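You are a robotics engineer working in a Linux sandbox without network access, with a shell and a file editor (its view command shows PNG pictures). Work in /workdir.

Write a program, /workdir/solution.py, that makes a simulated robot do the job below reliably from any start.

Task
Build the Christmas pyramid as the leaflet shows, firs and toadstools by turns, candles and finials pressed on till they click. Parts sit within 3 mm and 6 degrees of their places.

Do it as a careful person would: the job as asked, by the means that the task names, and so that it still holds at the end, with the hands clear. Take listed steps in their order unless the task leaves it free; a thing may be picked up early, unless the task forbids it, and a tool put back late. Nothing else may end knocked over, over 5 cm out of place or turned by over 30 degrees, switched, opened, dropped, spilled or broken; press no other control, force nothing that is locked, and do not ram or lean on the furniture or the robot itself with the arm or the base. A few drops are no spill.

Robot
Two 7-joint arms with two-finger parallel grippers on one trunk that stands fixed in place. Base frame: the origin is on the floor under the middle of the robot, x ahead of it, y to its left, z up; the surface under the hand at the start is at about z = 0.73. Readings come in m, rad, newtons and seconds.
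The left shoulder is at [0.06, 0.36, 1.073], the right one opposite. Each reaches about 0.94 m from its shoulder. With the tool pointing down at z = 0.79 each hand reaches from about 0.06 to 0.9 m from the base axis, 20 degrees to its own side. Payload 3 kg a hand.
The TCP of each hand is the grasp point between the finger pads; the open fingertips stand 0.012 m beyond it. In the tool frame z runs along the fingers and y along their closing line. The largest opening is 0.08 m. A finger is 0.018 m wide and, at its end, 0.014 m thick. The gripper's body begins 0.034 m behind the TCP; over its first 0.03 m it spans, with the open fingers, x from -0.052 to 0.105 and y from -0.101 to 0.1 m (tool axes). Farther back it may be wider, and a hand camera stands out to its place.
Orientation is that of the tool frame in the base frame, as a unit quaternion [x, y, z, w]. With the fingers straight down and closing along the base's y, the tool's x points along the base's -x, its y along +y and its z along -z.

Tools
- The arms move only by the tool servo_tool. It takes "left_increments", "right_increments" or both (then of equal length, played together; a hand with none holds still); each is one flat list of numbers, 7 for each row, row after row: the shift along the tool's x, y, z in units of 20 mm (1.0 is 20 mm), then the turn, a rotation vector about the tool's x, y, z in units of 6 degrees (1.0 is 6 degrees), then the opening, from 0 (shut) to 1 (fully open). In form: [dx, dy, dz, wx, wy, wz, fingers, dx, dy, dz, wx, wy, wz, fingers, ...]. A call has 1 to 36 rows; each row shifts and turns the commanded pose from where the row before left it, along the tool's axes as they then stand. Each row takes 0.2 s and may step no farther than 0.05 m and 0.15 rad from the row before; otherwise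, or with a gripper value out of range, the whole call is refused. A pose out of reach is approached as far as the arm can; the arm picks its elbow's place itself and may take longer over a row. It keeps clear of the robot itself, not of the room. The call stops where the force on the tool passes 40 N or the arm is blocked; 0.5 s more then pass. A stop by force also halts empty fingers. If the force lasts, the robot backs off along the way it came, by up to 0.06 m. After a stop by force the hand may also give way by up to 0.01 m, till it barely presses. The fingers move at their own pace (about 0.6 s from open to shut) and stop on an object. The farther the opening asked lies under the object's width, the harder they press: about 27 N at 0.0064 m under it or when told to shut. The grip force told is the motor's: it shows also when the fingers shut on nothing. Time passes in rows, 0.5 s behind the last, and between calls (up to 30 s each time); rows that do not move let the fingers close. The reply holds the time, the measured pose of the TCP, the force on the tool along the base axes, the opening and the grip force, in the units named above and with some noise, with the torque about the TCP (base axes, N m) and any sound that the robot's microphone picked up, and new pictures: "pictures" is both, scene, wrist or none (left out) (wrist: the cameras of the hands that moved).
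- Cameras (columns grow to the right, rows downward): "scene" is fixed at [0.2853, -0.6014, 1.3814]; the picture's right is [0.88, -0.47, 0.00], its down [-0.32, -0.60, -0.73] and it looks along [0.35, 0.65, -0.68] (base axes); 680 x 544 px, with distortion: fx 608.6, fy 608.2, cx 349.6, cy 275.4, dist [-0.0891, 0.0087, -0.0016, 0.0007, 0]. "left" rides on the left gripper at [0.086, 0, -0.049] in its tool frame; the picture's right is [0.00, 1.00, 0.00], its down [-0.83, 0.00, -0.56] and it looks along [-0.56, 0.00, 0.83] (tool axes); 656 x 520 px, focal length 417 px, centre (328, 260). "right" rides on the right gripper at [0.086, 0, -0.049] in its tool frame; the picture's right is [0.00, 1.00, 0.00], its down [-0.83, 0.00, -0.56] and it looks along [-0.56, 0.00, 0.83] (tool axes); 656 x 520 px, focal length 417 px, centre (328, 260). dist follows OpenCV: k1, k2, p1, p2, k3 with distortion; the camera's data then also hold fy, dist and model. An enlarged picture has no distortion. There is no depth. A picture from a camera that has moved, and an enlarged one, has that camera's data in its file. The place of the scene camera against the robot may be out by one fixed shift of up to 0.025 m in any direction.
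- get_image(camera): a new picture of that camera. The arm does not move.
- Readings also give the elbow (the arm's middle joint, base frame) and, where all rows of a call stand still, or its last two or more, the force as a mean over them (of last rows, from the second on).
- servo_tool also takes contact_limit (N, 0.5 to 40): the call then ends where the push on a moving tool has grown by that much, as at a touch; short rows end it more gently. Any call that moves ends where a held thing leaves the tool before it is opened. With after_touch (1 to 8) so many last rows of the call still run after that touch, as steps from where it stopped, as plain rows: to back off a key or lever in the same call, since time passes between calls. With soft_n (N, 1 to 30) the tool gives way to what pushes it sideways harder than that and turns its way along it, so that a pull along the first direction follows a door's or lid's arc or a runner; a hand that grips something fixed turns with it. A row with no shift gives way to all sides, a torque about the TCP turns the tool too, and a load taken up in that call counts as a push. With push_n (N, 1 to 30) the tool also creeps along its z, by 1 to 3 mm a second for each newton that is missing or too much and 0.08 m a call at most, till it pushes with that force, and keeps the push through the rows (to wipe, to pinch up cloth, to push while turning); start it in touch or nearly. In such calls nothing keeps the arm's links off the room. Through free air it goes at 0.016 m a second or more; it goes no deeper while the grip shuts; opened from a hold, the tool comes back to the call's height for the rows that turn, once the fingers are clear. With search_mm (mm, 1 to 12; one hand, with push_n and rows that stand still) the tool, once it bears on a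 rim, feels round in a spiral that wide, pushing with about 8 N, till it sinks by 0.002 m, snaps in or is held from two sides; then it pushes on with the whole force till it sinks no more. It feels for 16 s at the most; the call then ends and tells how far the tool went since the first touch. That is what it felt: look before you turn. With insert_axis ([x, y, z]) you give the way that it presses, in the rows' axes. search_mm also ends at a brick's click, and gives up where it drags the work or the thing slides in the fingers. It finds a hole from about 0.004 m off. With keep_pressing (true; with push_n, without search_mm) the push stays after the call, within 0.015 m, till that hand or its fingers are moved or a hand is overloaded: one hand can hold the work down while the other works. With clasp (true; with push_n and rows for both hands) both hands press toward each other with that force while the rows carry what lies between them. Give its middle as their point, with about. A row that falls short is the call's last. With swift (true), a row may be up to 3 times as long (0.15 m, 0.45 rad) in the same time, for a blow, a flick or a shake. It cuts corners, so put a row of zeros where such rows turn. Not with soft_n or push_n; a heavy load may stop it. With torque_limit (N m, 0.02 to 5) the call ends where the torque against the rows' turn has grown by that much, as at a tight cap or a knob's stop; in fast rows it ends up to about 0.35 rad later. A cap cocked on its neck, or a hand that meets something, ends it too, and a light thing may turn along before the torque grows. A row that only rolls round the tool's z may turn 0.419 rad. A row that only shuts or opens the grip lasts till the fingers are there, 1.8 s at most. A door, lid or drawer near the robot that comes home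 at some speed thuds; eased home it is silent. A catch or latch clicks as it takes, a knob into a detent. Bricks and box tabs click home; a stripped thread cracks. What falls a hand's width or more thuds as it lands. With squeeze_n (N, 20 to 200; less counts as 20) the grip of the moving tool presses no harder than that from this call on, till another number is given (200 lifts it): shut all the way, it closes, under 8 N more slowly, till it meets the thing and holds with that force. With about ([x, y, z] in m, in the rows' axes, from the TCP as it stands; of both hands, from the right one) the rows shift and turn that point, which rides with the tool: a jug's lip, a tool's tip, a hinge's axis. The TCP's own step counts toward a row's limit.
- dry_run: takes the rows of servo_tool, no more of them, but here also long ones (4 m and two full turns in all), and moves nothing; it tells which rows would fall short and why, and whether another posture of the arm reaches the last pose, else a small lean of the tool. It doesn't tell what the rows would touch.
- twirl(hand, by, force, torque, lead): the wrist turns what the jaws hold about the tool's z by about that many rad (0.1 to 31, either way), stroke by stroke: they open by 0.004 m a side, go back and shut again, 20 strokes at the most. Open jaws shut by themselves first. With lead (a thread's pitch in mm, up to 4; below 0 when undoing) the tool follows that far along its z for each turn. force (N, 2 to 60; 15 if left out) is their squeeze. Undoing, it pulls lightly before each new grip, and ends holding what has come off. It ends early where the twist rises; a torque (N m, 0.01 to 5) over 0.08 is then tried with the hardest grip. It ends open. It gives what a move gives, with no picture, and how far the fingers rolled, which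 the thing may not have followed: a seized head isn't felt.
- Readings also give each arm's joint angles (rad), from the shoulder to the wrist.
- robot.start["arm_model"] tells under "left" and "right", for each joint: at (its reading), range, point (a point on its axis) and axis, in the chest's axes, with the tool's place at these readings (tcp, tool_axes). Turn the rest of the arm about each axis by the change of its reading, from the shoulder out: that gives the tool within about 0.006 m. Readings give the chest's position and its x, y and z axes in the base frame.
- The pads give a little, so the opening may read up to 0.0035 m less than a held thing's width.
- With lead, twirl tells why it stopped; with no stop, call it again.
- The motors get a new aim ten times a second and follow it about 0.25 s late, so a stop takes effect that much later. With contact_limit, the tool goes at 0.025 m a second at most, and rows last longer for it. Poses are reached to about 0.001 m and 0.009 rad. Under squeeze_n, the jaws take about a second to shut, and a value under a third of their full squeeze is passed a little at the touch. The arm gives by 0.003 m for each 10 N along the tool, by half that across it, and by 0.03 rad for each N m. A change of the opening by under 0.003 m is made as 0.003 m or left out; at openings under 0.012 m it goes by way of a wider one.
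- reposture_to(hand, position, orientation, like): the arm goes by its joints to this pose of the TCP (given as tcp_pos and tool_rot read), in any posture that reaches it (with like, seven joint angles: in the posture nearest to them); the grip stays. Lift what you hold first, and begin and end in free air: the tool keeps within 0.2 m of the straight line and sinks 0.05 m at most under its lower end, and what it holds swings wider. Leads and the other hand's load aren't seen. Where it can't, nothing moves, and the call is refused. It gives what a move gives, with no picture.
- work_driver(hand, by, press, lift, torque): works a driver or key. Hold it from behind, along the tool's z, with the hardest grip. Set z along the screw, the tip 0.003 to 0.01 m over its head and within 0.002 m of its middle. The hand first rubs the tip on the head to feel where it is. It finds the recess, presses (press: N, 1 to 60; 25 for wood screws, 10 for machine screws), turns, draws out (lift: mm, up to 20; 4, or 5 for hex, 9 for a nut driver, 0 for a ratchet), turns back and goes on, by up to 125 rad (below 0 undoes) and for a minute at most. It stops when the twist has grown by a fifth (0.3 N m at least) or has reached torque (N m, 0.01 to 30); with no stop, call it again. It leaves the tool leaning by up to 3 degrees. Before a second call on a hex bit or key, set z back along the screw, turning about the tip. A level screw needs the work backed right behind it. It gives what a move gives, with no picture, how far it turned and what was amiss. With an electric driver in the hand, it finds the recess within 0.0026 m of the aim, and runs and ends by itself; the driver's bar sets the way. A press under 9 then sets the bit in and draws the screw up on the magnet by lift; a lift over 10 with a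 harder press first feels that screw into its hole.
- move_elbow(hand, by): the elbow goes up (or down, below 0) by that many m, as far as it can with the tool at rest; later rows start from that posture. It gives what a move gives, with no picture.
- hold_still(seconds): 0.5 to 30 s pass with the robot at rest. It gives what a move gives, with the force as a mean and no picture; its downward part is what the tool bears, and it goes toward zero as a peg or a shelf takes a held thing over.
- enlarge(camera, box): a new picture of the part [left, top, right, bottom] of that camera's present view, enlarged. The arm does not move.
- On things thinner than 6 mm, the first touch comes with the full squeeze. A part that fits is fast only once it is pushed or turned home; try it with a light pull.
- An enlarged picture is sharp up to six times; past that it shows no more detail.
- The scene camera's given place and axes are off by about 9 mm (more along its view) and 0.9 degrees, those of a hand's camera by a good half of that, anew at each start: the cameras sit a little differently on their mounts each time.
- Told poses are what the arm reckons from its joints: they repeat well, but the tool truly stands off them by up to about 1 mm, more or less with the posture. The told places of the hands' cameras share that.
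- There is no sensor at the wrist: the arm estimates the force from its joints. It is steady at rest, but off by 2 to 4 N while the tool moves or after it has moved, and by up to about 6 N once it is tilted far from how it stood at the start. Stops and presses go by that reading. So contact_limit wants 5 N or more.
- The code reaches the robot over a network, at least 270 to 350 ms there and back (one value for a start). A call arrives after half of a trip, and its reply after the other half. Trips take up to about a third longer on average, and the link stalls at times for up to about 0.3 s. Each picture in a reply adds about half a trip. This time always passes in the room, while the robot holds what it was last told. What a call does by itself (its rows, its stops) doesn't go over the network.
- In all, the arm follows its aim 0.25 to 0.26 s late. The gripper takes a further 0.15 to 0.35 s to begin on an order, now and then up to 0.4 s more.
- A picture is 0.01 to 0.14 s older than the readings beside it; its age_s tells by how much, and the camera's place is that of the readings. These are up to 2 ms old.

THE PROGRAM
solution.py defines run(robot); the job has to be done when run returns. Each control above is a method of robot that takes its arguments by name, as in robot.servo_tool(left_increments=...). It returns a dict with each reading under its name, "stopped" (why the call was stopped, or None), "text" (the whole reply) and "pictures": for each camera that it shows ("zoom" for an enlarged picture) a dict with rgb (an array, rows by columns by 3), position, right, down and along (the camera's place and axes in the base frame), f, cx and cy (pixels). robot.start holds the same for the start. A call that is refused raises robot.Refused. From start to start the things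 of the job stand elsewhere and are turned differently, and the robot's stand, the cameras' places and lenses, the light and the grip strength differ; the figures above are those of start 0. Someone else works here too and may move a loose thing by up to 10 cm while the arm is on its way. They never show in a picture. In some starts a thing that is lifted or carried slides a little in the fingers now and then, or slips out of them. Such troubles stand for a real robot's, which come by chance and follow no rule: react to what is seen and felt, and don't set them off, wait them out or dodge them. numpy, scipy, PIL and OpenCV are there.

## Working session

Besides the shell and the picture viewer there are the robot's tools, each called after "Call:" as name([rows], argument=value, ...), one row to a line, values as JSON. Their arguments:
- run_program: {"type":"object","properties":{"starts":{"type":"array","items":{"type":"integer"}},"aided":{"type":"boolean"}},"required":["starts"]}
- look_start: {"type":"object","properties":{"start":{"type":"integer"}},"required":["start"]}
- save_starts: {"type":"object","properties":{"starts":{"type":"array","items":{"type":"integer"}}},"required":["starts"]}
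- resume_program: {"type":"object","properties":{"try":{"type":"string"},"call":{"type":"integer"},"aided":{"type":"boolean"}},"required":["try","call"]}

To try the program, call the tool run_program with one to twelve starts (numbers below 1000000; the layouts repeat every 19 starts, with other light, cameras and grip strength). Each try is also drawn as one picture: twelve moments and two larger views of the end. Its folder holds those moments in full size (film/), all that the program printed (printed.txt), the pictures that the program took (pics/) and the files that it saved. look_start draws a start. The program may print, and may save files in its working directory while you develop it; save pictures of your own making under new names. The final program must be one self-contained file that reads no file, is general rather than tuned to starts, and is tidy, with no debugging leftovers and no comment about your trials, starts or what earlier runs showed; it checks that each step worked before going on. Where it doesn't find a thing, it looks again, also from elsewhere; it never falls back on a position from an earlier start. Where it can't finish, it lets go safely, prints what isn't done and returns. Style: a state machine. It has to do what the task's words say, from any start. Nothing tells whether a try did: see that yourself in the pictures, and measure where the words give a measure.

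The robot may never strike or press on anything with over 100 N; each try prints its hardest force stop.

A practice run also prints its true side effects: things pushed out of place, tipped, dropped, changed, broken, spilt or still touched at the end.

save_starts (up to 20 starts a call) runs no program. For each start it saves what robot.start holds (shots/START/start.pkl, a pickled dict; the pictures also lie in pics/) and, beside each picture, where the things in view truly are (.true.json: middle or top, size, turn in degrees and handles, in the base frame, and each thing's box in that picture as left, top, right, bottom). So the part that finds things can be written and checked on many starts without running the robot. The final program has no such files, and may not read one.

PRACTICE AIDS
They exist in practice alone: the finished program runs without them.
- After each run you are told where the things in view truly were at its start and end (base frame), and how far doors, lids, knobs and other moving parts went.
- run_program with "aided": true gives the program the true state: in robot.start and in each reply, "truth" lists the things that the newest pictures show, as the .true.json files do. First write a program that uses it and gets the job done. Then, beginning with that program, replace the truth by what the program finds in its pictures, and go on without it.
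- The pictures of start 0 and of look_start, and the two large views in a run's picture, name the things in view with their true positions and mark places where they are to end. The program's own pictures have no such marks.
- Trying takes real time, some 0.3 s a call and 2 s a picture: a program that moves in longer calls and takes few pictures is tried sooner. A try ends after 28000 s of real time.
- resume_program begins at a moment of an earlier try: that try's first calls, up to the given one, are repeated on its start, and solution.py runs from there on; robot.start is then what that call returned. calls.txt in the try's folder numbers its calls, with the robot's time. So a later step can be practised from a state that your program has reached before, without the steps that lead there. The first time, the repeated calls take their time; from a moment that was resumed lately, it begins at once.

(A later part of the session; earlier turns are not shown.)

```bash
cd /workdir && cat src/h_job.py
```

```text
# ------------------------------------------------------------------ the job

STEPS = (FOOT, TURNTABLE, *[FIR, TOADSTOOL] * 2, *[PILLAR] * 2, *[CANDLE] * 4, BEAM, *[FINIAL] * 2, VANE)
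# The views of a hand's tour: shifts from the middle of the work, bearing (both toward the hand's side), tilt, distance.
TOUR = ((0, 0, -45, 0, 0.34), (0, 0.04, 20, -15, 0.34), (-0.03, 0.24, 35, -5, 0.38), (-0.04, 0.38, 5, -20, 0.40),
        (-0.03, 0.28, -30, -10, 0.38))
TALLEST, MOST_EFFORTS = 0.19, 50
TOUCH, NUDGE, PRESS = 8, 15, 32


class Job:
    """The state machine. Each state does one step, checks it, and returns the next state."""

    def __init__(self, robot):
        self.robot, self.hands = robot, [Hand(robot, name) for name in HANDS]
        self.scene = self.planner = self.middle = self.carry = None
        self.hand, self.way, self.doubt = self.hands[0], None, None
        self.efforts = self.searches = self.tries = 0

    def run(self):
        state = self.orient
        while state:
            try:
                state = state()
            except (Trouble, self.robot.Refused) as trouble:
                print(f"{state.__name__}: {trouble}")
                self.efforts += 1
                state = None if state in (self.give_up, self.finish) else self.recover
            if self.efforts >= MOST_EFFORTS:
                self.efforts, state = 0, state and self.give_up
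        built = self.scene.built if self.scene else ()
        undone = collections.Counter(STEPS) - collections.Counter(thing.kind for thing in built if thing.fast)
        print("Not done: " + ", ".join(f"{n} {kind.name}" for kind, n in undone.items()) if undone else "The pyramid is built.")

    # -------------------------------------------------------------- getting about

    def travel(self, hand, joints):
        barred = []
        while len(barred) < 6:
            route = self.planner.route(hand, joints, barred)
            if route is None:
                break
            try:
                for posture in route:
                    hand.swing(posture)
                    self.watch(hand)
                return
            except self.robot.Refused:
                barred.append(posture)
        raise Trouble(f"the {hand.name} arm finds no free route")

    @staticmethod
    def watch(hand):
        """Checks that a move through free air ran its course, and that the load is still held."""
        if hand.load and not hand.holding:
            raise Trouble(f"the {hand.load.kind.name} has left the fingers")
        if hand.stopped:
            raise Trouble(f"the {hand.name} arm was stopped: {hand.stopped}")

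    def park(self, hand, aside=0.5):
        at = pose((0.36, aside * hand.side, 1.1), tool_frame(0, 0))
        if norm(hand.tool[:3, 3] - at[:3, 3]) > 0.03:
            self.travel(hand, hand.chain.solve(at)[0][0])

    def use(self, hand):
        """Makes that hand the working one and takes the other out of its way."""
        self.hand = hand
        self.park(self.hands[hand is self.hands[0]])

    def tour(self, hand, middle, stops, turned=0):
        self.use(hand)
        if hand.jaws < 0.07 and not hand.load:
            hand.set_jaws(0.08)
        views = []
        for dx, dy, bearing, tilt, distance in stops:
            joints = self.planner.viewpoint(hand, middle + (dx, dy * hand.side, 0), (bearing + turned) * hand.side * DEG,
                                            tilt * DEG, distance)
            if joints is not None and self.planner.route(hand, joints) is not None:
                self.travel(hand, joints)
                views.append(hand.glance())
        return views

    # -------------------------------------------------------------- states: finding the parts

    def orient(self):
        """Finds the table, and roughly the middle of the work, in the pictures of the start."""
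        views = [hand.view or hand.glance() for hand in self.hands]
        for view in views:
            seat_by_fingers([view])
        self.scene = Scene(Ground(views))
        self.scene.ground.ceiling[:] = TABLE_TOP + TALLEST
        self.planner = Planner(self.scene, self.hands)
        search = Search(FOOT, views, [])
        spots = self.scene.ground.spots(search.pitch)
        guesses = search.guesses(spots, FOOT.rests)
        self.middle = search.sharpen(guesses[0])[:3, 3] if len(guesses) else spots.mean(0)
        return self.survey

    def calibrate(self, hand):
        """Finds the foot with this hand's camera, and on it how the camera sits; gives the views taken."""
        for aside in (0, 0.06, -0.2, 0.25):
            views = self.tour(hand, self.middle + (0, aside, 0), TOUR[:2])
            if len(views) == 2:
                seat_by_fingers(views)
                search = Search(FOOT, views, [])
                foot = search.best(self.scene.ground.spots(search.pitch, self.middle + (0, aside, 0), 0.2), FOOT.rests, 0.4)
                mount, quality = seat_by_foot(views, foot) if foot else (None, 0)
                if quality > 0.65:
                    hand.mount, hand.cast, self.middle = mount, np.mean([view.cast for view in views], 0), foot.pose[:3, 3]
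                    return views
        raise Trouble(f"the {hand.name} camera does not find the foot")

    def survey(self):
        """Looks over the table with both hands, makes the two arms agree on where the foot is, and finds the parts."""
        tours = [(hand, self.calibrate(hand), self.middle, self.tour(hand, self.middle, TOUR[2:])) for hand in self.hands[::-1]]
        views = []
        for hand, first, middle, rest in tours:
            step = (tours[0][2] + tours[1][2]) / 2 - middle
            hand.bias, hand.view = hand.bias + step * (norm(step) < 4 * MM), None
            views += [hand.develop(view.picture, view.opening) for view in first + rest]
        self.scene.ground = Ground(views)
        self.scene.take_stock(views)
        self.scene.ground.add_rails(views, self.scene.things)
        return self.choose

    def review(self):
        """Looks from three sides at a spot where things were not as expected."""
        hand, point, self.doubt = self.hand, np.append(self.doubt[:2], TABLE_TOP + 0.02), None
        if not hand.load and point[1] * hand.side < -0.1:
            hand = self.hands[hand is self.hands[0]]
        views = self.tour(hand, point, [(0, 0, bearing, -10, 0.32) for bearing in (-50, 0, 40)])
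        self.scene.take_stock(views, hand.load)
        return self.choose

    def search(self):
        """Looks for missing parts all over the table, each time from other sides."""
        self.searches += 1
        if self.searches > 3:
            print("Not found: " + ", ".join(kind.name for kind in self.scene.missing()))
            return self.give_up
        views = [view for hand in sorted(self.hands, key=lambda item: item is not self.hand)
                 for view in self.tour(hand, self.middle, TOUR, (12, -25, 30)[self.searches - 1])]
        self.scene.take_stock(views)
        if self.scene.missing():
            self.scene.take_stock(views, leaning=True)
        return self.choose

    # -------------------------------------------------------------- states: moving a part

    def choose(self):
        """Plans the next step of the leaflet."""
        scene, held, self.way, self.carry, self.tries = self.scene, self.hand.load, None, None, 0
        self.efforts += 1
        done = collections.Counter(thing.kind for thing in scene.built)
        kind = held.kind if held else next((kind for k, kind in enumerate(STEPS) if STEPS[:k + 1].count(kind) > done[kind]), None)
        unpressed = [thing for thing in scene.built if not thing.fast]
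        if self.doubt is not None:
            return self.review
        if unpressed and not held:
            self.carry = self.planner.tamping(unpressed[0])
            if self.carry:
                return self.approach
        if not held and scene.missing() and (self.searches < 1 or kind and not scene.loose(kind)):
            return self.search
        if kind is None:
            return self.inspect
        if not held and scene.seated(kind):
            scene.build_in(*scene.seated(kind))
            return self.choose
        self.carry = self.planner.foot_move() if kind is FOOT else self.planner.next_move(kind)
        if kind is FOOT and not self.carry and not held:
            scene.build_in(scene.loose(FOOT)[0], None)
            return self.choose
        if not self.carry:
            self.doubt = scene.loose(kind)[0].heart
            raise Trouble(f"no way is free to move the {kind.name}")
        return self.convey if held else self.approach

    def approach(self):
        """Goes over the part and checks that it lies as it was seen."""
        thing, way = self.carry.thing, self.carry.pick
        self.use(way.hand)
        self.travel(way.hand, way.joints)
        way.hand.set_jaws(way.opening, picture=True)
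        before = thing.pose
        if thing in self.scene.built:
            self.sight()
        elif not self.scene.close_look(thing, way.hand.view):
            self.scene.ghosts.append(thing.heart)
            self.lose(thing, f"the {thing.kind.name} is not where it was")
        motion = matched(before, thing.pose, thing.kind.turned) @ inverse(before)
        distance, angle = apart(way.tool, motion @ way.tool)
        if distance > 5 * MM or angle > 8 * DEG:
            self.doubt, self.carry = thing.heart if distance > 15 * MM else None, None
            raise Trouble(f"the {thing.kind.name} lies {distance / MM:.0f} mm and {angle / DEG:.0f} degrees off")
        way.tool = pose((motion @ way.tool)[:3, 3], way.tool[:3, :3]) if thing.upright and thing.kind.turned else motion @ way.tool
        if hand_gap(way.tool[None], way.opening, self.scene.balls(thing)) < -1 * MM:
            raise Trouble(f"there is no room for the fingers beside the {thing.kind.name}")
        self.way = way
        return self.lower if way.opening else self.tamp

    def lose(self, thing, reason):
        self.scene.forget(thing)
        self.doubt, self.searches = thing.heart, 0
        raise Trouble(reason)

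    def sight(self):
        if not self.scene.sight(self.hand.look()):
            self.doubt = self.scene.built[0].heart
            raise Trouble("the pyramid does not show as expected")

    def lower(self):
        """Goes down till the part is between the fingers."""
        hand, thing, way = self.hand, self.carry.thing, self.way
        hand.glide((shifted(way.tool, UP * way.rise * 0.8), 5 * MM), (shifted(way.tool, UP * 6 * MM), 5 * MM),
                   (way.tool, 3 * MM), contact_limit=TOUCH)
        if hand.tool[2, 3] - way.tool[2, 3] > 3 * MM:
            tips = [(x, side * (way.opening / 2 / MM + 14), 12, 0) for x in (-7, 7) for side in (-1, 1)]
            thing.bumps.append(carried(hand.tool, np.array(tips) * MM))
            raise Trouble(f"the fingers met something {(hand.tool[2, 3] - way.tool[2, 3]) / MM:.0f} mm over the grasp")
        return self.grip if self.carry.shove is None else self.shove

    def shove(self):
        """Pushes the part aside between the open fingers, and looks where it has come to lie."""
        hand, thing, step = self.hand, self.carry.thing, self.carry.shove
        slack = (self.way.opening - self.way.grasp.width) / 2
        hand.glide((shifted(hand.aim, step + unit(step) * slack), 2.5 * MM), contact_limit=TOUCH)
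        self.rise(picture=True)
        thing.pose = shifted(thing.pose, step)
        thing.failures[hand, self.carry.pick.grasp] += 1
        if not self.scene.close_look(thing, hand.view):
            self.lose(thing, f"the {thing.kind.name} does not show where it was pushed")
        return self.choose

    def grip(self):
        """Shuts the fingers on the part."""
        hand, thing, way = self.hand, self.carry.thing, self.way
        hand.set_jaws(0)
        if not -5 * MM < hand.opening - way.grasp.width < 2.5 * MM:
            raise Trouble(f"the fingers shut to {hand.opening / MM:.0f} mm on the {thing.kind.name}")
        if self.carry.twist:
            return self.twist
        taken = inverse(hand.tool) @ way.tool @ inverse(way.grasp.tool)
        taken = shifted(taken, (0, -(inverse(hand.tool) @ way.tool)[1, 3], 0))
        hand.load, hand.width, hand.trust, hand.clicked = thing, way.grasp.width, 3 * way.grasp.firm, False
        thing.shape, thing.bumps = thing.kind.shape, []
        hand.grasp = matched(inverse(hand.tool) @ thing.pose, taken, thing.kind.turned)
        return self.lift

    def twist(self):
        """Turns the turntable so that a free seat comes within reach."""
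        hand, turntable = self.hand, self.carry.thing
        hand.glide(*[(tool, 0.02) for tool in twist_path(hand.aim, turntable, self.carry.twist)])
        self.watch(hand)
        self.scene.twist(self.carry.twist)
        hand.set_jaws(self.way.opening)
        self.rise(picture=True)
        self.sight()
        return self.choose

    def rise(self, picture=False):
        """Goes straight up to where the hand hovers over its present work."""
        hand, way = self.hand, self.way
        top = shifted(hand.aim, UP * max(0, way.tool[2, 3] + way.rise - hand.aim[2, 3]))
        hand.glide((blend(hand.aim, top, 0.3), 5 * MM), (top, 12 * MM), picture=picture)
        self.way = None
        self.watch(hand)

    def lift(self):
        self.rise()
        return self.convey

    def convey(self):
        """Carries the part to over its goal."""
        self.travel(self.hand, self.carry.place.joints)
        self.way = self.carry.place
        return self.aim

    def observe(self):
        """Measures in one picture how the part sits in the fingers, and where the pyramid stands."""
        hand, thing = self.hand, self.hand.load
        view = hand.look()
        self.watch(hand)
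        thing.pose = view.tool @ hand.grasp
        if refit_held(thing, view, self.scene.others(thing)) > (0.45 if thing.kind in (FOOT, VANE) else 0.6):
            hand.grasp = inverse(view.tool) @ thing.pose
        elif self.carry.goal.slot:
            hand.trust = 0
            raise Trouble(f"the {thing.kind.name} does not show in the fingers as expected")
        if self.carry.goal.slot:
            self.sight()

    def wanted(self, height):
        """The tool's pose that holds the part at that height over its goal."""
        hand, goal = self.hand, self.carry.goal
        at = goal.slot.pose if goal.slot else goal.pose
        if goal.slot and hand.load.kind is BEAM:
            at = self.scene.beam_target(over_rod=height > 45 * MM)
        return matched(hand.tool @ hand.grasp, shifted(at, UP * height), hand.load.kind.turned) @ inverse(hand.grasp)

    def aim(self):
        """Brings the part to just over its place, correcting by what the camera shows."""
        hand, kind, slot = self.hand, self.hand.load.kind, self.carry.goal.slot
        self.observe()
        lowest = self.wanted(0)
        if (self.planner.hand_room(lowest[None], hand.opening + 4 * MM, self.scene.balls(hand.load)) < -3 * MM
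                or not hand.chain.solve(lowest, hand.joints)[1]):
            raise Trouble(f"as the {kind.name} sits in the fingers, the hand cannot bring it home")
        for height in ([kind.plug + 4 * MM] + [28 * MM] * (kind is BEAM)) if slot else ():
            for _ in range(4):
                wanted = self.wanted(height)
                over = shifted(wanted, UP * max(0, hand.aim[2, 3] - wanted[2, 3]) * 0.6)
                hand.glide((over, 5 * MM), (wanted, 5 * MM), picture=True, contact_limit=TOUCH)
                self.watch(hand)
                self.observe()
                now, goal = hand.tool @ hand.grasp, self.wanted(height) @ hand.grasp
                if norm((now - goal)[:3, 3] * (1, 1, 0.4)) < 2 * MM and apart(now, goal)[1] < 2 * DEG:
                    break
            else:
                raise Trouble(f"the {kind.name} does not come to rest over its place")
        return self.insert

    def height(self):
        """How far the held part is over its goal."""
        return self.hand.tool[2, 3] - self.wanted(0)[2, 3]

    def stuck(self):
        return self.carry.goal.slot and self.hand.holding and not self.hand.clicked and self.height() > 3 * MM

    def insert(self):
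        """Lowers the part till it sits. Caught on a rim, it is pushed a little harder, or else feels for the hole."""
        hand, kind, slot = self.hand, self.hand.load.kind, self.carry.goal.slot
        hand.clicked = False
        above = self.wanted(min(self.height(), kind.plug + 3 * MM if slot else 0.03))
        hand.glide((above, 5 * MM), (self.wanted(5 * MM), 3 * MM), (self.wanted(-1.5 * MM if slot else -0.5 * MM), 1.7 * MM),
                   contact_limit=TOUCH)
        if self.stuck():
            hand.glide((self.wanted(-2 * MM), 2 * MM), contact_limit=NUDGE)
        if self.stuck() and self.tries:
            hand.feel(10)
        if not self.stuck() or kind.clicks and self.height() < kind.plug / 2:
            return self.press if slot and kind.clicks else self.release
        self.tries += 1
        if self.tries > 2:
            raise Trouble(f"the {kind.name} stops {self.height() / MM:.0f} mm short of its place")
        hand.glide((self.wanted(kind.plug + 6 * MM), 4 * MM))
        return self.aim

    def press(self):
        """Presses the part home till it clicks, or else slides in the fingers."""
        hand = self.hand
        for depth in (9 * MM, 13 * MM):
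            if hand.holding and not hand.clicked:
                hand.glide((shifted(hand.tool, -UP * (depth + max(0, self.height()))), 1.5 * MM),
                           contact_limit=float(np.clip(PRESS - hand.force[2], TOUCH, PRESS)))
            if self.height() < -2.5 * MM:
                break
        return self.release

    def tamp(self):
        """Presses on the top of a part that gave no click while it was held."""
        hand, thing, tool = self.hand, self.carry.thing, self.way.tool
        hand.clicked = False
        hand.glide((shifted(tool, UP * 25 * MM), 10 * MM), (shifted(tool, UP * 6 * MM), 4 * MM),
                   (shifted(tool, -UP * 16 * MM), 1.5 * MM), contact_limit=PRESS)
        thing.fast = hand.clicked or bool(hand.stopped) and abs(hand.tool[2, 3] - tool[2, 3]) < 5 * MM
        self.rise(picture=True)
        if not thing.fast:
            self.doubt = thing.heart
            raise Trouble(f"the {thing.kind.name} was not felt under the fingertips")
        return self.choose

    def release(self):
        """Eases off, lets go and draws back."""
        hand, thing = self.hand, self.hand.load
        if hand.force[2] > 6:
            hand.glide((shifted(hand.aim, UP * hand.force[2] * 0.2 * MM), 2 * MM))
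        thing.pose, hand.load = self.wanted(0) @ hand.grasp, None
        hand.set_jaws(self.way.opening)
        self.rise(picture=True)
        return self.check

    def check(self):
        """Checks in a picture that the part sits in its place."""
        scene, thing, slot, view = self.scene, self.carry.thing, self.carry.goal.slot, self.hand.look()
        if slot:
            self.sight()
        thing.pose = matched(thing.pose, slot.pose if slot else self.carry.goal.rest, thing.kind.turned)
        leans = pose(thing.pose[:3, 3]) @ nudged(np.mgrid[:1, :1, 0:15:2, -15:16:5, -15:16:5, :1]) @ pose(rot=thing.pose[:3, :3])
        quality = refit(thing, view, scene.others(thing), leans,
                        Play(thing.pose, (0.7, 0.7, 1.5) if slot else (2, 2, 0.7), (1.5, 1.5, 4)))
        distance, angle = apart(thing.pose, matched(thing.pose, slot.pose, thing.kind.turned)) if slot else (0, 0)
        clicked = slot and thing.kind.clicks and self.hand.clicked
        if not clicked:
            if quality < (0.4 if slot or thing.kind is FOOT else 0.55):
                self.lose(thing, f"the {thing.kind.name} does not show where it was put")
            if distance > (5 if thing.kind.clicks else 2.5) * MM or angle > 5 * DEG:
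                self.doubt = thing.heart
                raise Trouble(f"the {thing.kind.name} is not home: {distance / MM:.1f} mm and {angle / DEG:.1f} degrees off")
        if not slot:
            scene.settle(thing)
        if slot or thing.kind is FOOT:
            scene.build_in(thing, slot)
            thing.fast, self.efforts = thing.fast or clicked, 0
            print(f"The {thing.kind.name} is in place.")
        return self.choose

    # -------------------------------------------------------------- states: trouble and the end

    def recover(self):
        """Draws the hand back after a step that went wrong, so that the job can be planned anew."""
        hand = self.hand
        if not self.scene or not self.scene.things:
            return self.survey if self.planner else self.orient
        if self.carry:
            self.carry.thing.failures[hand, self.carry.pick.grasp] += 0.5
            hand.trust -= 1
        if hand.load and not hand.holding:
            self.scene.forget(hand.load)
            self.doubt, self.searches, hand.load = hand.tool[:3, 3], 0, None
        if self.way:
            if not hand.load and hand.jaws < self.way.opening:
                hand.set_jaws(self.way.opening)
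            self.rise()
        return self.choose

    def inspect(self):
        """Looks the whole pyramid over once more."""
        views = self.tour(self.hand, self.scene.built[0].pose[:3, 3] + UP * 0.08, [(0, 0, bearing, 10, 0.34) for bearing in (-45, 15)])
        self.scene.take_stock(views)
        return self.finish if len(self.scene.built) == len(STEPS) else self.choose

    def give_up(self):
        """Sets down what is held on a free spot, as gently as can be."""
        hand, thing = self.hand, self.hand.load
        if thing:
            carry = self.planner.relay(thing, {(other, thing): self.planner.picks(other, thing) for other in self.hands}, [])
            if carry and self.planner.route(hand, carry.place.joints) is not None:
                self.travel(hand, carry.place.joints)
            start = hand.aim
            hand.glide((shifted(start, UP * (TABLE_TOP - start[2, 3])), 4 * MM), contact_limit=6)
            hand.load = None
            hand.set_jaws(hand.opening + 2 * LETTING_GO)
            hand.glide((start, 10 * MM))
        return self.finish

    def finish(self):
        """Draws both hands back from the table."""
        for hand in sorted(self.hands, key=lambda item: item is not self.hand) if self.planner else ():
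            self.park(hand, 0.25)
        return None


def run(robot):
    Job(robot).run()
```

```bash
cd /workdir && cat src/d_find.py
```

```text
# ------------------------------------------------------------------ finding things

class Thing(Body):
    """A part at a pose. Once it is built in, slot is its place on the pyramid, and fast tells that it is pressed home.

    failures counts how often each grasp of it went wrong; bumps are where the fingers met something beside it.
    """

    def __init__(self, kind, at, shape=None):
        super().__init__(shape or kind.shape, at)
        self.kind, self.slot, self.score, self.fast = kind, None, 0.0, not kind.clicks
        self.failures, self.bumps = collections.Counter(), []

    @property
    def heart(self):
        return apply(self.pose, self.kind.heart)

    @property
    def balls(self):
        return carried(self.pose, self.kind.balls)

    @property
    def upright(self):
        return self.pose[2, 2] > math.cos(12 * DEG)


class Ground:
    """The table as a grid: where it is, where the boards lie on it, and how high it is everywhere."""

    CELL, CORNER, CELLS = 2.5 * MM, np.array([0.3, -0.8]), (360, 700)
    BOARD_SIZE, RAIL_HEIGHT = np.array([0.27, 0.24, BOARD_TOP - TABLE_TOP]), 14 * MM

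    def __init__(self, views):
        self.points = np.dstack([*(np.mgrid[:self.CELLS[0], :self.CELLS[1]] * self.CELL + self.CORNER[:, None, None]),
                                 np.full(self.CELLS, TABLE_TOP)])
        green = cv2.morphologyEx(np.uint8(self.looks(views, 0, [])[..., TABLE] > 0.45), cv2.MORPH_OPEN, np.ones((4, 4)))
        _, labels, stats, _ = cv2.connectedComponentsWithStats(green)
        cells = np.argwhere(green & (stats[labels, cv2.CC_STAT_AREA] * self.CELL ** 2 > 30e-4))
        if not len(cells):
            raise Trouble("the table is not in view")
        self.table, self.boards = np.zeros((2, *self.CELLS), np.uint8)
        cv2.fillConvexPoly(self.table, cv2.convexHull(cells[:, ::-1].astype(np.int32)), 1)
        looks = self.looks(views, self.BOARD_SIZE[2], [])
        for _ in range(2):
            self.add_board(np.where(self.boards, -1, looks[..., BOARD] - looks[..., TABLE] - 0.5 * (self.table == 0)))
        self.points[..., 2] += self.boards * self.BOARD_SIZE[2]
        self.ceiling = cv2.dilate(self.points[..., 2].copy(), np.ones((3, 3)))
        self.inland = cv2.distanceTransform(self.table, cv2.DIST_L2, 5) * self.CELL
        self.offboard = cv2.distanceTransform(1 - self.boards, cv2.DIST_L2, 5) * self.CELL

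    def looks(self, views, lift, bodies):
        """For each cell, how likely each colour is there, as a mean of the views that show it."""
        votes, seen = np.zeros((*self.CELLS, 8), np.float32), np.zeros((*self.CELLS, 1), np.float32)
        for view in views:
            pixels = view.project(self.points + UP * lift).astype(np.float32)
            shown = cv2.remap(view.uncovered(bodies), pixels, None, cv2.INTER_NEAREST)[..., None]
            votes += shown * cv2.remap(view.colours, pixels, None, cv2.INTER_NEAREST)
            seen += shown
        return votes / np.maximum(seen, 1)

    def add_board(self, blue):
        size, best = tuple(np.round(self.BOARD_SIZE[1::-1] / self.CELL).astype(int)), (0.2, None)
        for angle in np.arange(-20, 20.1, 1.0):
            turning = cv2.getRotationMatrix2D((self.CELLS[1] / 2, self.CELLS[0] / 2), angle, 1)
            means = cv2.blur(cv2.warpAffine(blue.astype(np.float32), turning, self.CELLS[::-1]), size)
            _, score, _, place = cv2.minMaxLoc(means)
            if score > best[0]:
                corners = cv2.boxPoints((tuple(np.subtract(place, 0.5)), tuple(map(float, np.subtract(size, 1))), 0))
                best = score, cv2.transform(corners[None], cv2.invertAffineTransform(turning))
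        if best[1] is not None:
            cv2.fillConvexPoly(self.boards, np.round(best[1] * 16).astype(np.int32), 1, shift=4)

    def add_rails(self, views, things):
        """Raises the ceiling over the wooden rests that are fixed to the boards."""
        wood = np.uint8(self.looks(views, 8 * MM, things)[..., WOOD] > 0.6) & self.boards
        wood = cv2.dilate(cv2.morphologyEx(wood, cv2.MORPH_OPEN, np.ones((3, 3))), np.ones((3, 3)))
        self.ceiling[wood > 0] = BOARD_TOP + self.RAIL_HEIGHT

    def spots(self, pitch, near=None, within=0.0):
        """Points on the table and the boards at about that pitch; all of them, or those near a point."""
        step = max(1, round(pitch / self.CELL))
        points = self.points[::step, ::step][self.table[::step, ::step] > 0]
        return points if near is None else points[norm(points[:, :2] - near[:2]) < within]

    def flat(self, points):
        """How far each point is from the nearest step or edge."""
        steps = cv2.morphologyEx(np.float32(self.ceiling), cv2.MORPH_GRADIENT, np.ones((3, 3))) > MM
        return self.read(cv2.distanceTransform(self.table & ~steps, cv2.DIST_L2, 5), points) * self.CELL

    def read(self, grid, points):
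        cells = np.clip(np.round((points[..., :2] - self.CORNER) / self.CELL), 0, np.array(self.CELLS) - 1).astype(int)
        return grid[cells[..., 0], cells[..., 1]]

    def gap(self, sets):
        """For each set of balls, its least gap to the table or a board."""
        return np.min(sets[..., 2] - sets[..., 3] - self.read(self.ceiling, sets), -1)


def resting(kind, tilt, lift=0.0, roll=0.0):
    """The pose in which the kind rests on a level at height 0, tilted toward x, with its heart over the origin."""
    tilted = pose(rot=turn((roll, tilt, 0)))
    heart = apply(tilted, kind.heart)
    return shifted(tilted, (-heart[0], -heart[1], lift - apply(tilted, kind.shape.corners)[:, 2].min()))


def spun(angles, poses=np.eye(4), at=np.zeros(3)):
    """The poses turned about the upright through the origin by each of the angles, then shifted."""
    out = np.tile(np.eye(4), np.shape(angles) + (1, 1))
    out[..., 0, 0] = out[..., 1, 1] = np.cos(angles)
    out[..., 1, 0], out[..., 0, 1] = np.sin(angles), -np.sin(angles)
    out[..., :3, 3] = at
    return out @ poses


def lookalikes(thing):
    """The things round the same heart that colours do not tell from the given one, the likeliest first."""
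    kind, rots = thing.kind, [thing.pose[:3, :3]]
    if kind is BEAM:
        rots += [rots[0] @ turn((roll * DEG, 0, 0)) for roll in (32, -32, 90)]
    if kind is FINIAL:
        rots += [np.eye(3)] + [turn(UP * k * 30 * DEG) @ turn((0, (90, 104)[k % 2] * DEG, 0)) for k in range(12)]
    potted = kind.potted and thing.upright and abs(thing.pose[2, 3] - BOARD_TOP) < 6 * MM
    return ([Thing(kind, thing.pose, kind.potted)] if potted else []) + [
        Thing(kind, pose(thing.heart, rot) @ pose(-kind.heart)) for rot in rots]


class Search:
    """Looks for things of one kind in some views: colours suggest poses, and edges confirm them."""

    def __init__(self, kind, views, known):
        self.kind, self.views, self.known = kind, views, list(known)
        self.rng = np.random.default_rng(0)
        self.pitch = max(3 * MM, kind.size / 16)
        screens = [thing for thing in known if thing.kind not in (FOOT, TURNTABLE) or thing.kind.mark == kind.mark]
        self.masks = [view.uncovered(screens) for view in views]

    def votes(self, poses, count):
        """How far the views agree with the kind's colours at each pose, and how much of it they show."""
        skin = self.kind.skin[:count]
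        points = skin[:, :3] @ np.swapaxes(poses[:, :3, :3], 1, 2) + poses[:, None, :3, 3]
        normals = skin[:, 3:6] @ np.swapaxes(poses[:, :3, :3], 1, 2)
        agreed, shown = np.zeros((2, len(poses)))
        for view, mask in zip(self.views, self.masks):
            near = np.flatnonzero(view.inside(view.project(poses[:, :3, 3]), -60 - 2000 * self.kind.size))
            facing = np.sum(normals[near] * (view.eye - points[near]), 2) > 0
            weights = view.lookup(mask, points[near]) * facing / np.maximum(facing.sum(1, keepdims=True), 1)
            odds = np.maximum(view.lookup(view.colours, points[near], skin[:, 6].astype(int)),
                              view.lookup(view.colours, points[near], self.kind.mark) / 2)
            agreed[near] += np.sum(weights * odds, 1)
            shown[near] += weights.sum(1)
        return agreed, shown

    def evidence(self, poses, count):
        agreed, shown = self.votes(poses, count)
        return (agreed - 0.5 * shown) / np.sqrt(shown + 0.5)

    def in_the_open(self, hearts):
        """Whether it is mostly the table, a board or a known thing that shows round each of the points."""
        ring, balance = hearts[:, None] + Shape.ring(1, 0.5) * (self.kind.size + 8 * MM), 0
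        for view in self.views:
            bare = view.lookup(view.colours, ring, TABLE) + view.lookup(view.colours, ring, BOARD)
            balance += 0.55 * view.inside(view.project(ring)) - view.lookup(view.uncovered(self.known), ring) * (1 - bare)
        return balance.sum(1) > 0

    def guesses(self, spots, rests):
        """Poses at the spots of the ground, for each way that the kind can rest, the likeliest first."""
        kind, found = self.kind, []
        marks = [cv2.dilate(view.colours[..., kind.mark] * mask, np.ones((5, 5), np.uint8))
                 for view, mask in zip(self.views, self.masks)]
        for tilt, lift in rests:
            rest = resting(kind, tilt, lift)
            hearts = spots + apply(rest, kind.heart)
            votes = sum(view.lookup(mark, hearts) - 0.45 * view.lookup(mask, hearts)
                        for view, mark, mask in zip(self.views, marks, self.masks))
            best = np.argsort(-votes)[:np.sum(votes > 0.2)]
            if kind.mark == RED:
                best = best[self.in_the_open(hearts[best])]
            span = 2 * math.pi if tilt else kind.period
            angles = np.arange(-span / 2, span / 2, min(0.3, 2.5 * self.pitch / kind.size)) if span else np.zeros(1)
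            at = spots[best[:1200 if tilt else 2500]]
            found.append(spun(np.tile(angles, len(at)), rest, np.repeat(at, len(angles), 0)))
        poses = np.vstack(found)
        for count, keep in ((12, 4000), (70, 1500)):
            poses = poses[np.argsort(-self.evidence(poses, count))[:keep]]
        return poses

    def sharpen(self, start):
        """Shifts and turns a pose to where the colours agree best."""
        for spread in (1, 0.6, 0.35):
            heart = apply(start, self.kind.heart)
            steps = self.rng.normal(size=(120, 4)) * spread * self.pitch * (1, 1, 0.1, 2.5 / self.kind.size)
            best = steps[np.argsort(-self.evidence(spun(steps[:, 3], shifted(start, -heart), heart + steps[:, :3]),
                                                   160))[:12]].mean(0)
            start = spun(best[3], shifted(start, -heart), heart + best[:3])
        return start

    def confirm(self, guess, rough=False, leaning=4):
        """A copy of the guessed thing that is fitted to the edges, with a score from 0 to 1."""
        kind, thing = self.kind, Thing(self.kind, guess.pose, guess.shape)
        shown = [np.mean(view.lookup(mask, thing.balls[:, :3])) / norm(view.eye - thing.heart)
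                 for view, mask in zip(self.views, self.masks)]
        views = [self.views[k] for k in np.argsort(shown)[:-5:-1] if shown[k] > 0.3 * max(shown)]
        leaning *= {FOOT: 0.08, LEAFLET: 0.25, FINIAL: 0.5, BEAM: 2.5}.get(kind, 1)

        def fit(item, reach):
            plays = [([item], Play(pose(item.heart), (4, 4, 3 if len(views) > 1 else 1), (leaning, leaning, 10)))]
            plays += [([view], Play(view.tool, 0.5, 0)) for view in views[1:]]
            done = Fit([(item, view) for view in views], plays, self.known, reach)
            for view in views[1:]:
                view.pose = done.first[view]
            return done.quality(item)

        if not views:
            return thing
        if kind in (FOOT, TURNTABLE) and rough:
            steps = np.mgrid[-8:9, -8:9, :1].reshape(3, -1).T * kind.size / 35
            poses = shifted(np.tile(thing.pose, (len(steps), 1, 1)), steps)
            thing.pose = poses[np.argmax(edge_scores(thing, views, poses, self.known, blur=2.5))]
            fit(thing, self.pitch)
            turned = [thing.pose @ spin(angle) for angle in np.arange(0, kind.period, 6 * DEG)]
            thing.pose = max(turned, key=lambda at: edge_scores(Body(kind.shape, at), views[:2], at[None], blur=2)[0])
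        trials = lookalikes(thing) if rough else [thing]
        for trial in trials:
            fit(trial, 1.5 * self.pitch)
            trial.score = fit(trial, 1.5 * MM)
            if kind is FINIAL and min(abs(angle_between(UP, trial.pose[:3, 2]) - tilt) for tilt, _ in kind.rests) > 8 * DEG:
                trial.score *= 0.85
            if trial.score > (0.75 if trial.shape is kind.potted else 0.9):
                break
        thing = max(trials, key=lambda item: item.score)
        agreed, shown = self.votes(thing.pose[None], 200)
        thing.score *= min(1.0, (agreed[0] / 0.7 + 0.05 * (not rough)) / (shown[0] + 0.05))
        return thing

    def best(self, spots, rests, least=0.55, unlikely=lambda point: False):
        """The best confirmed thing that stands clear of the known ones, or None. At unlikely points it has to fit well."""
        poses, found = self.guesses(spots, rests), []
        hearts = poses[:, :3, :3] @ self.kind.heart + poses[:, :3, 3]
        ways = poses[:, :3, 0 if self.kind in (BEAM, LEAFLET) else 2]
        fresh = self.evidence(poses, 70) > 0
        while fresh.any() and len(found) < 8:
            k = np.argmax(fresh)
            alike = np.abs(ways @ ways[k]) if self.kind is BEAM else ways @ ways[k] + 2 * (self.kind is FINIAL)
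            fresh &= (norm(hearts - hearts[k]) > 3.5 * self.pitch) | (alike < 0.85)
            thing = self.confirm(Thing(self.kind, self.sharpen(poses[k])), rough=True)
            if (any(ball_gap(thing.balls[None], other.balls)[0] < -14 * MM for other in self.known)
                    or thing.score < 0.73 and unlikely(thing.heart)):
                thing.score = 0.0
            found.append(thing)
            if thing.score > max(0.7, 0.88 - 0.04 * len(found)):
                break
        best = max(found, key=lambda item: item.score, default=None)
        return best if best and best.score > least else None


def refit(thing, view, others, poses, play):
    """Fits a thing that is most likely at its pose, but may be at one of the other poses; gives the quality."""
    if thing.kind.period:
        poses = np.vstack([poses, thing.pose @ spun(np.arange(-45, 46, 3) * DEG)])
    scores = edge_scores(thing, [view], poses, others, blur=2)
    ends = poses[:, :3, :3] @ (thing.shape.corners[[0, -1]]).T + poses[:, :3, 3:]
    starts, tried = [thing.pose], []
    for _ in range(2):
        best = np.argmax(scores)
        starts.append(poses[best])
        scores[np.abs(ends - ends[best]).max((1, 2)) < 4 * MM] = -1
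    for bonus, thing.pose in zip((0.04, 0, 0), starts):
        quality = Fit([(thing, view)], [([thing], play)], others, 2.5 * MM).quality(thing)
        tried.append((quality + bonus, quality, thing.pose))
    _, quality, thing.pose = max(tried, key=lambda item: item[0])
    return quality


def nudged(grid):
    """Poses for a grid of shifts (mm) and turns (degrees), with an axis for each of the six."""
    rows = grid.reshape(6, -1).T
    poses = np.tile(np.eye(4), (len(rows), 1, 1))
    poses[:, :3, :3], poses[:, :3, 3] = turn(rows[:, 3:] * DEG), rows[:, :3] * MM
    return poses


def refit_held(thing, view, others):
    """Fits a thing that may have slid, swung or rolled between the fingers; gives the quality."""
    swings = nudged(np.mgrid[-12:13:2, :1, -12:13:2, :1, -20:21:4, :1])
    rolls = nudged(np.mgrid[-4:5:2, :1, -4:5:2, -7:8:7, -8:9:4, -7:8:7])
    slides, quality = nudged(np.mgrid[:1, :1, -46:47:2, :1, :1, :1]), 0
    for lean in (0.7, 2, 2):
        grasp = inverse(view.tool) @ thing.pose
        poses = view.tool @ np.vstack([swings @ grasp, rolls @ grasp, grasp @ slides])
        before, quality = quality, refit(thing, view, others, poses, Play(view.tool, (1.2, 0.4, 1.2), (lean, 3, lean)))
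        if quality > 0.75 or quality < before + 0.02:
            break
    return quality


class Slot:
    """A place for a part: a point, in mm, of the part that holds it."""

    def __init__(self, holder, point, number=0):
        self.holder, self.point, self.number = holder, np.multiply(point, MM), number

    @property
    def pose(self):
        return pose(apply(self.holder.pose, self.point)) @ spin(yaw_of(self.holder.pose))


class Scene:
    """What stands on the table. built lists the parts of the pyramid so far, the foot first."""

    KINDS = FOOT, LEAFLET, TURNTABLE, VANE, BEAM, PILLAR, TOADSTOOL, CANDLE, FIR, FINIAL

    def __init__(self, ground):
        self.ground, self.things, self.built, self.rings, self.ghosts = ground, [], [], [], []

    def loose(self, kind):
        return [thing for thing in self.things if thing.kind is kind and thing not in self.built]

    def placed(self, *kinds):
        return [thing for thing in self.built if thing.kind in kinds]

    def others(self, thing):
        return [other for other in self.things if other is not thing]

    def balls(self, without=None):
        return np.vstack([np.zeros((0, 4))] + [thing.balls for thing in self.others(without) + self.rings])

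    def riders(self, thing):
        """A built part with all that it carries."""
        return [thing] + [rider for other in self.built[1:] if other.slot.holder is thing for rider in self.riders(other)]

    def move(self, thing, motion):
        for rider in self.riders(thing):
            rider.pose = motion @ rider.pose

    def twist(self, angle):
        turntable = self.placed(TURNTABLE)[0]
        self.move(turntable, turntable.pose @ spin(angle) @ inverse(turntable.pose))

    def forget(self, thing):
        lost = self.riders(thing)
        self.things, self.built = ([other for other in group if other not in lost] for group in (self.things, self.built))

    def missing(self):
        return [kind for kind in self.KINDS if sum(thing.kind is kind for thing in self.things) < kind.count]

    def slots(self, kind):
        """The free places for that kind. Firs and toadstools take the turntable's seats by turns."""
        holder, points = PLACES.get(kind, (None, ()))
        slots = [Slot(thing, point, number) for thing in self.placed(holder) for number, point in enumerate(points)]
        for thing in self.placed(FIR, TOADSTOOL) if kind in (FIR, TOADSTOOL) else ():
            slots = [slot for slot in slots if (slot.number - thing.slot.number) % 2 == (thing.kind is not kind)]
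        return [slot for slot in slots
                if all(norm(slot.pose[:3, 3] - thing.pose[:3, 3]) > 0.02 for thing in self.placed(kind))]

    def beam_target(self, over_rod):
        """Where the beam has to be, seen from above, to go over the rod's tip or over the tenons."""
        low, high = (apply(pillar.pose, UP * PILLAR_TOP * MM) for pillar in self.placed(PILLAR))
        middle = apply(self.placed(TURNTABLE)[0].pose, UP * ROD_TOP * MM) if over_rod else (low + high) / 2
        height = (low + high)[2] / 2 - (PILLAR_TOP - SHOULDER) * MM
        return pose((*middle[:2], height)) @ spin(math.atan2(high[1] - low[1], high[0] - low[0]))

    def straighten(self):
        """Sets the built parts to their exact places on the foot."""
        self.built[0].pose = levelled(self.built[0].pose)
        for thing in self.built[1:]:
            thing.pose = pose(thing.slot.pose[:3, 3]) @ spin(yaw_of(thing.pose))

    def restore(self, poses):
        for thing, at in zip(self.built, poses):
            thing.pose = at

    def fit_pyramid(self, view, reach):
        """Fits the built parts to the view; gives the quality and their poses."""
        self.straighten()
        lean = 0.2 if self.placed(BEAM) else 0.7
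        plays = [(self.riders(pillar), Play(pillar.pose, (0.2, 0.2, 0), (0.4, 0.4, 0))) for pillar in self.placed(PILLAR)]
        plays += [(self.riders(turntable), Play(turntable.pose, 0, (lean, lean, 5))) for turntable in self.placed(TURNTABLE)]
        plays += [(self.built, Play(self.built[0].pose, (4, 4, 1), (0.15, 0.15, 3)))]
        fit = Fit([(thing, view) for thing in self.built], plays, self.things, reach)
        return fit.quality(*self.built), [thing.pose for thing in self.built]

    def seen_twist(self, view):
        """By how much the turntable has to be turned to agree clearly better with the view's edges."""
        turntable, angles = self.placed(TURNTABLE)[0], np.arange(-44, 45, 4) * DEG
        riders, scores = self.riders(turntable)[:5], []
        screens = [thing for thing in self.things if thing not in riders]
        for motion in turntable.pose @ spun(angles) @ inverse(turntable.pose):
            bodies = [Body(rider.shape, motion @ rider.pose) for rider in riders]
            scores.append(sum(edge_scores(body, [view], body.pose[None], screens + bodies, 1)[0] for body in bodies))
        return angles[np.argmax(scores)] * (max(scores) > scores[len(angles) // 2] + 0.02)

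    def sight(self, view):
        """Fits the pyramid to the view; tells whether it stands about where it was thought to."""
        before = [thing.pose for thing in self.built]
        fits = [self.fit_pyramid(view, 4 * MM)]
        if fits[0][0] < 0.6:
            fits.append(self.fit_pyramid(view, 9 * MM))
        if self.placed(TURNTABLE) and (len(self.placed(FIR, TOADSTOOL)) < 2 or fits[-1][0] < 0.8):
            angle = self.seen_twist(view)
            if angle:
                self.twist(angle)
                fits.append(self.fit_pyramid(view, 4 * MM))
        quality, poses = max(fits, key=lambda fit: fit[0])
        self.restore(poses if quality > 0.45 else before)
        return quality > 0.45

    def settle(self, thing):
        """Puts a thing that stands nearly as it can rest exactly so."""
        floor = self.ground.read(self.ground.points[..., 2], thing.pose[:3, 3])
        for tilt, lift in thing.kind.rests:
            if not tilt and thing.pose[2, 2] > math.cos(8 * DEG) and abs(thing.pose[2, 3] - floor - lift) < 4 * MM:
                middle = apply(thing.pose, thing.kind.middle)
                thing.pose = pose((*middle[:2], floor + lift)) @ spin(yaw_of(thing.pose))

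    def spots(self, search, near=None, within=0.0):
        """Points on which the searched kind may lie: on the ground, on the foot and the turntable, and in its places."""
        spots = [self.ground.spots(search.pitch)] + [slot.pose[None, :3, 3] for slot in self.slots(search.kind)]
        for thing in self.placed(FOOT, TURNTABLE):
            radius, top = (0.092, FOOT_TOP) if thing.kind is FOOT else (0.054, DISC_TOP)
            spots.append(self.ground.spots(search.pitch, thing.pose[:3, 3], radius))
            spots[-1][:, 2] = thing.pose[2, 3] + top * MM
        spots = np.vstack(spots)
        return spots if near is None else spots[norm(spots[:, :2] - near[:2]) < within]

    def unlikely(self, point):
        """Whether a part was looked for there in vain before, or the point is far from the boards and the foot."""
        feet = [thing.heart for thing in self.things if thing.kind is FOOT]
        far = feet and norm(point - feet[0]) > 0.25 and self.ground.read(self.ground.offboard, point) > 0.11
        return far or any(norm(point - ghost) < 0.02 for ghost in self.ghosts)

    def adopt(self, thing, found):
        """Takes over what has been seen of a loose thing, and of the ring in which it stands."""
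        thing.pose, thing.shape = found.pose, found.shape
        if thing.shape is thing.kind.potted:
            self.rings = [ring for ring in self.rings if norm(ring.pose[:3, 3] - thing.pose[:3, 3]) > 0.02]
            self.rings.append(Thing(RING, levelled(thing.pose, BOARD_TOP)))

    def close_look(self, thing, view):
        """Finds a loose thing and the rings beside it anew in a view from near by; tells whether it shows there."""
        search = Search(thing.kind, [view], self.others(thing))
        found = search.confirm(thing, leaning=0.5 if thing.pose[2, 2] > math.cos(1.5 * DEG) else 4)
        rivals = [search.confirm(thing, rough=True)] if found.score < 0.7 or thing.kind is FINIAL else []
        if max(rival.score for rival in rivals + [found]) < 0.55:
            rivals.append(search.best(self.spots(search, thing.heart, 0.13), thing.kind.rests, 0.65))
        for rival in filter(None, rivals):
            if rival.score > found.score + 0.08:
                found = rival
        if found.score < 0.45:
            return False
        self.adopt(thing, found)
        for ring in self.rings:
            if norm(ring.heart - thing.heart) < 0.06 and thing.shape is not thing.kind.potted:
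                Fit([(ring, view)], [([ring], Play(ring.pose, (2, 2, 0), 0))], self.things)
        return True

    def follow_twist(self, views):
        """Turns the turntable to where the views show its figures."""
        figures, angles = self.placed(FIR, TOADSTOOL), np.arange(-180, 180, 3) * DEG
        if figures:
            axis, known = figures[0].slot.holder.pose, [thing for thing in self.things if thing not in figures]
            odds = sum(Search(figure.kind, views, known).evidence(axis @ spun(angles) @ inverse(axis) @ figure.pose, 70)
                       for figure in figures)
            best = np.argmax(odds - 0.15 * np.minimum(np.abs(angles), 0.7))
            if odds[best] > 0:
                self.twist(angles[best])

    def revise(self, thing, views, known):
        """Checks a thing against the views, if they show it. A pyramid that has been shifted is followed."""
        search = Search(thing.kind, views, [other for other in known if other is not thing])
        agreed, shown = np.ravel(search.votes(thing.pose[None], 200))
        if thing.kind is LEAFLET or shown < 0.9:
            return
        found = search.confirm(thing)
        if thing in self.built[:1]:
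            if found.score < 0.5:
                search = Search(FOOT, views, [other for other in known if other not in self.built])
                found = search.best(self.ground.spots(search.pitch, thing.heart, 0.15), FOOT.rests, 0.3) or found
            if found.score > 0.3:
                self.move(thing, matched(thing.pose, found.pose, False) @ inverse(thing.pose))
                self.straighten()
        elif thing.slot:
            off = found.heart - thing.heart
            if thing.kind in (FIR, TOADSTOOL):
                round_about = unit(np.cross(UP, thing.heart - thing.slot.holder.heart))
                off -= round_about * (off @ round_about)
            if found.score < 0.35 and agreed < 0.4 * shown or found.score > 0.7 and norm(off) > 7 * MM:
                self.forget(thing)
        elif found.score < 0.6:
            self.forget(thing)
        else:
            self.settle(found)
            self.adopt(thing, found)

    def take_stock(self, views, held=None, leaning=False):
        """Brings the things up to date with the views: drops those that are gone and looks for those missing."""
        for thing in dict.fromkeys(self.built + self.things):
            if thing in self.others(held):
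                self.revise(thing, views, self.others(held))
            if thing in self.built[:1]:
                self.follow_twist(views)
        for kind in self.KINDS:
            while kind in self.missing():
                search = Search(kind, views, self.others(held))
                leans = [(tilt * DEG, 0) for tilt in (20, 40, 60, 75, 120, 180) if leaning and kind.plug]
                found = search.best(self.spots(search), kind.rests + leans, unlikely=self.unlikely)
                if not found:
                    break
                self.settle(found)
                self.adopt(found, found)
                self.things.append(found)

    def seated(self, kind):
        """A loose thing of that kind that sits in a free place, with that place; or None."""
        for thing, slot in itertools.product(self.loose(kind), self.slots(kind)):
            distance, angle = apart(thing.pose, matched(thing.pose, slot.pose, kind.turned))
            if distance < (6 if kind.clicks else 3) * MM and angle < (9 if kind.clicks else 5) * DEG:
                return thing, slot
        return None

    def build_in(self, thing, slot):
        thing.slot = slot
        self.built.append(thing)
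```

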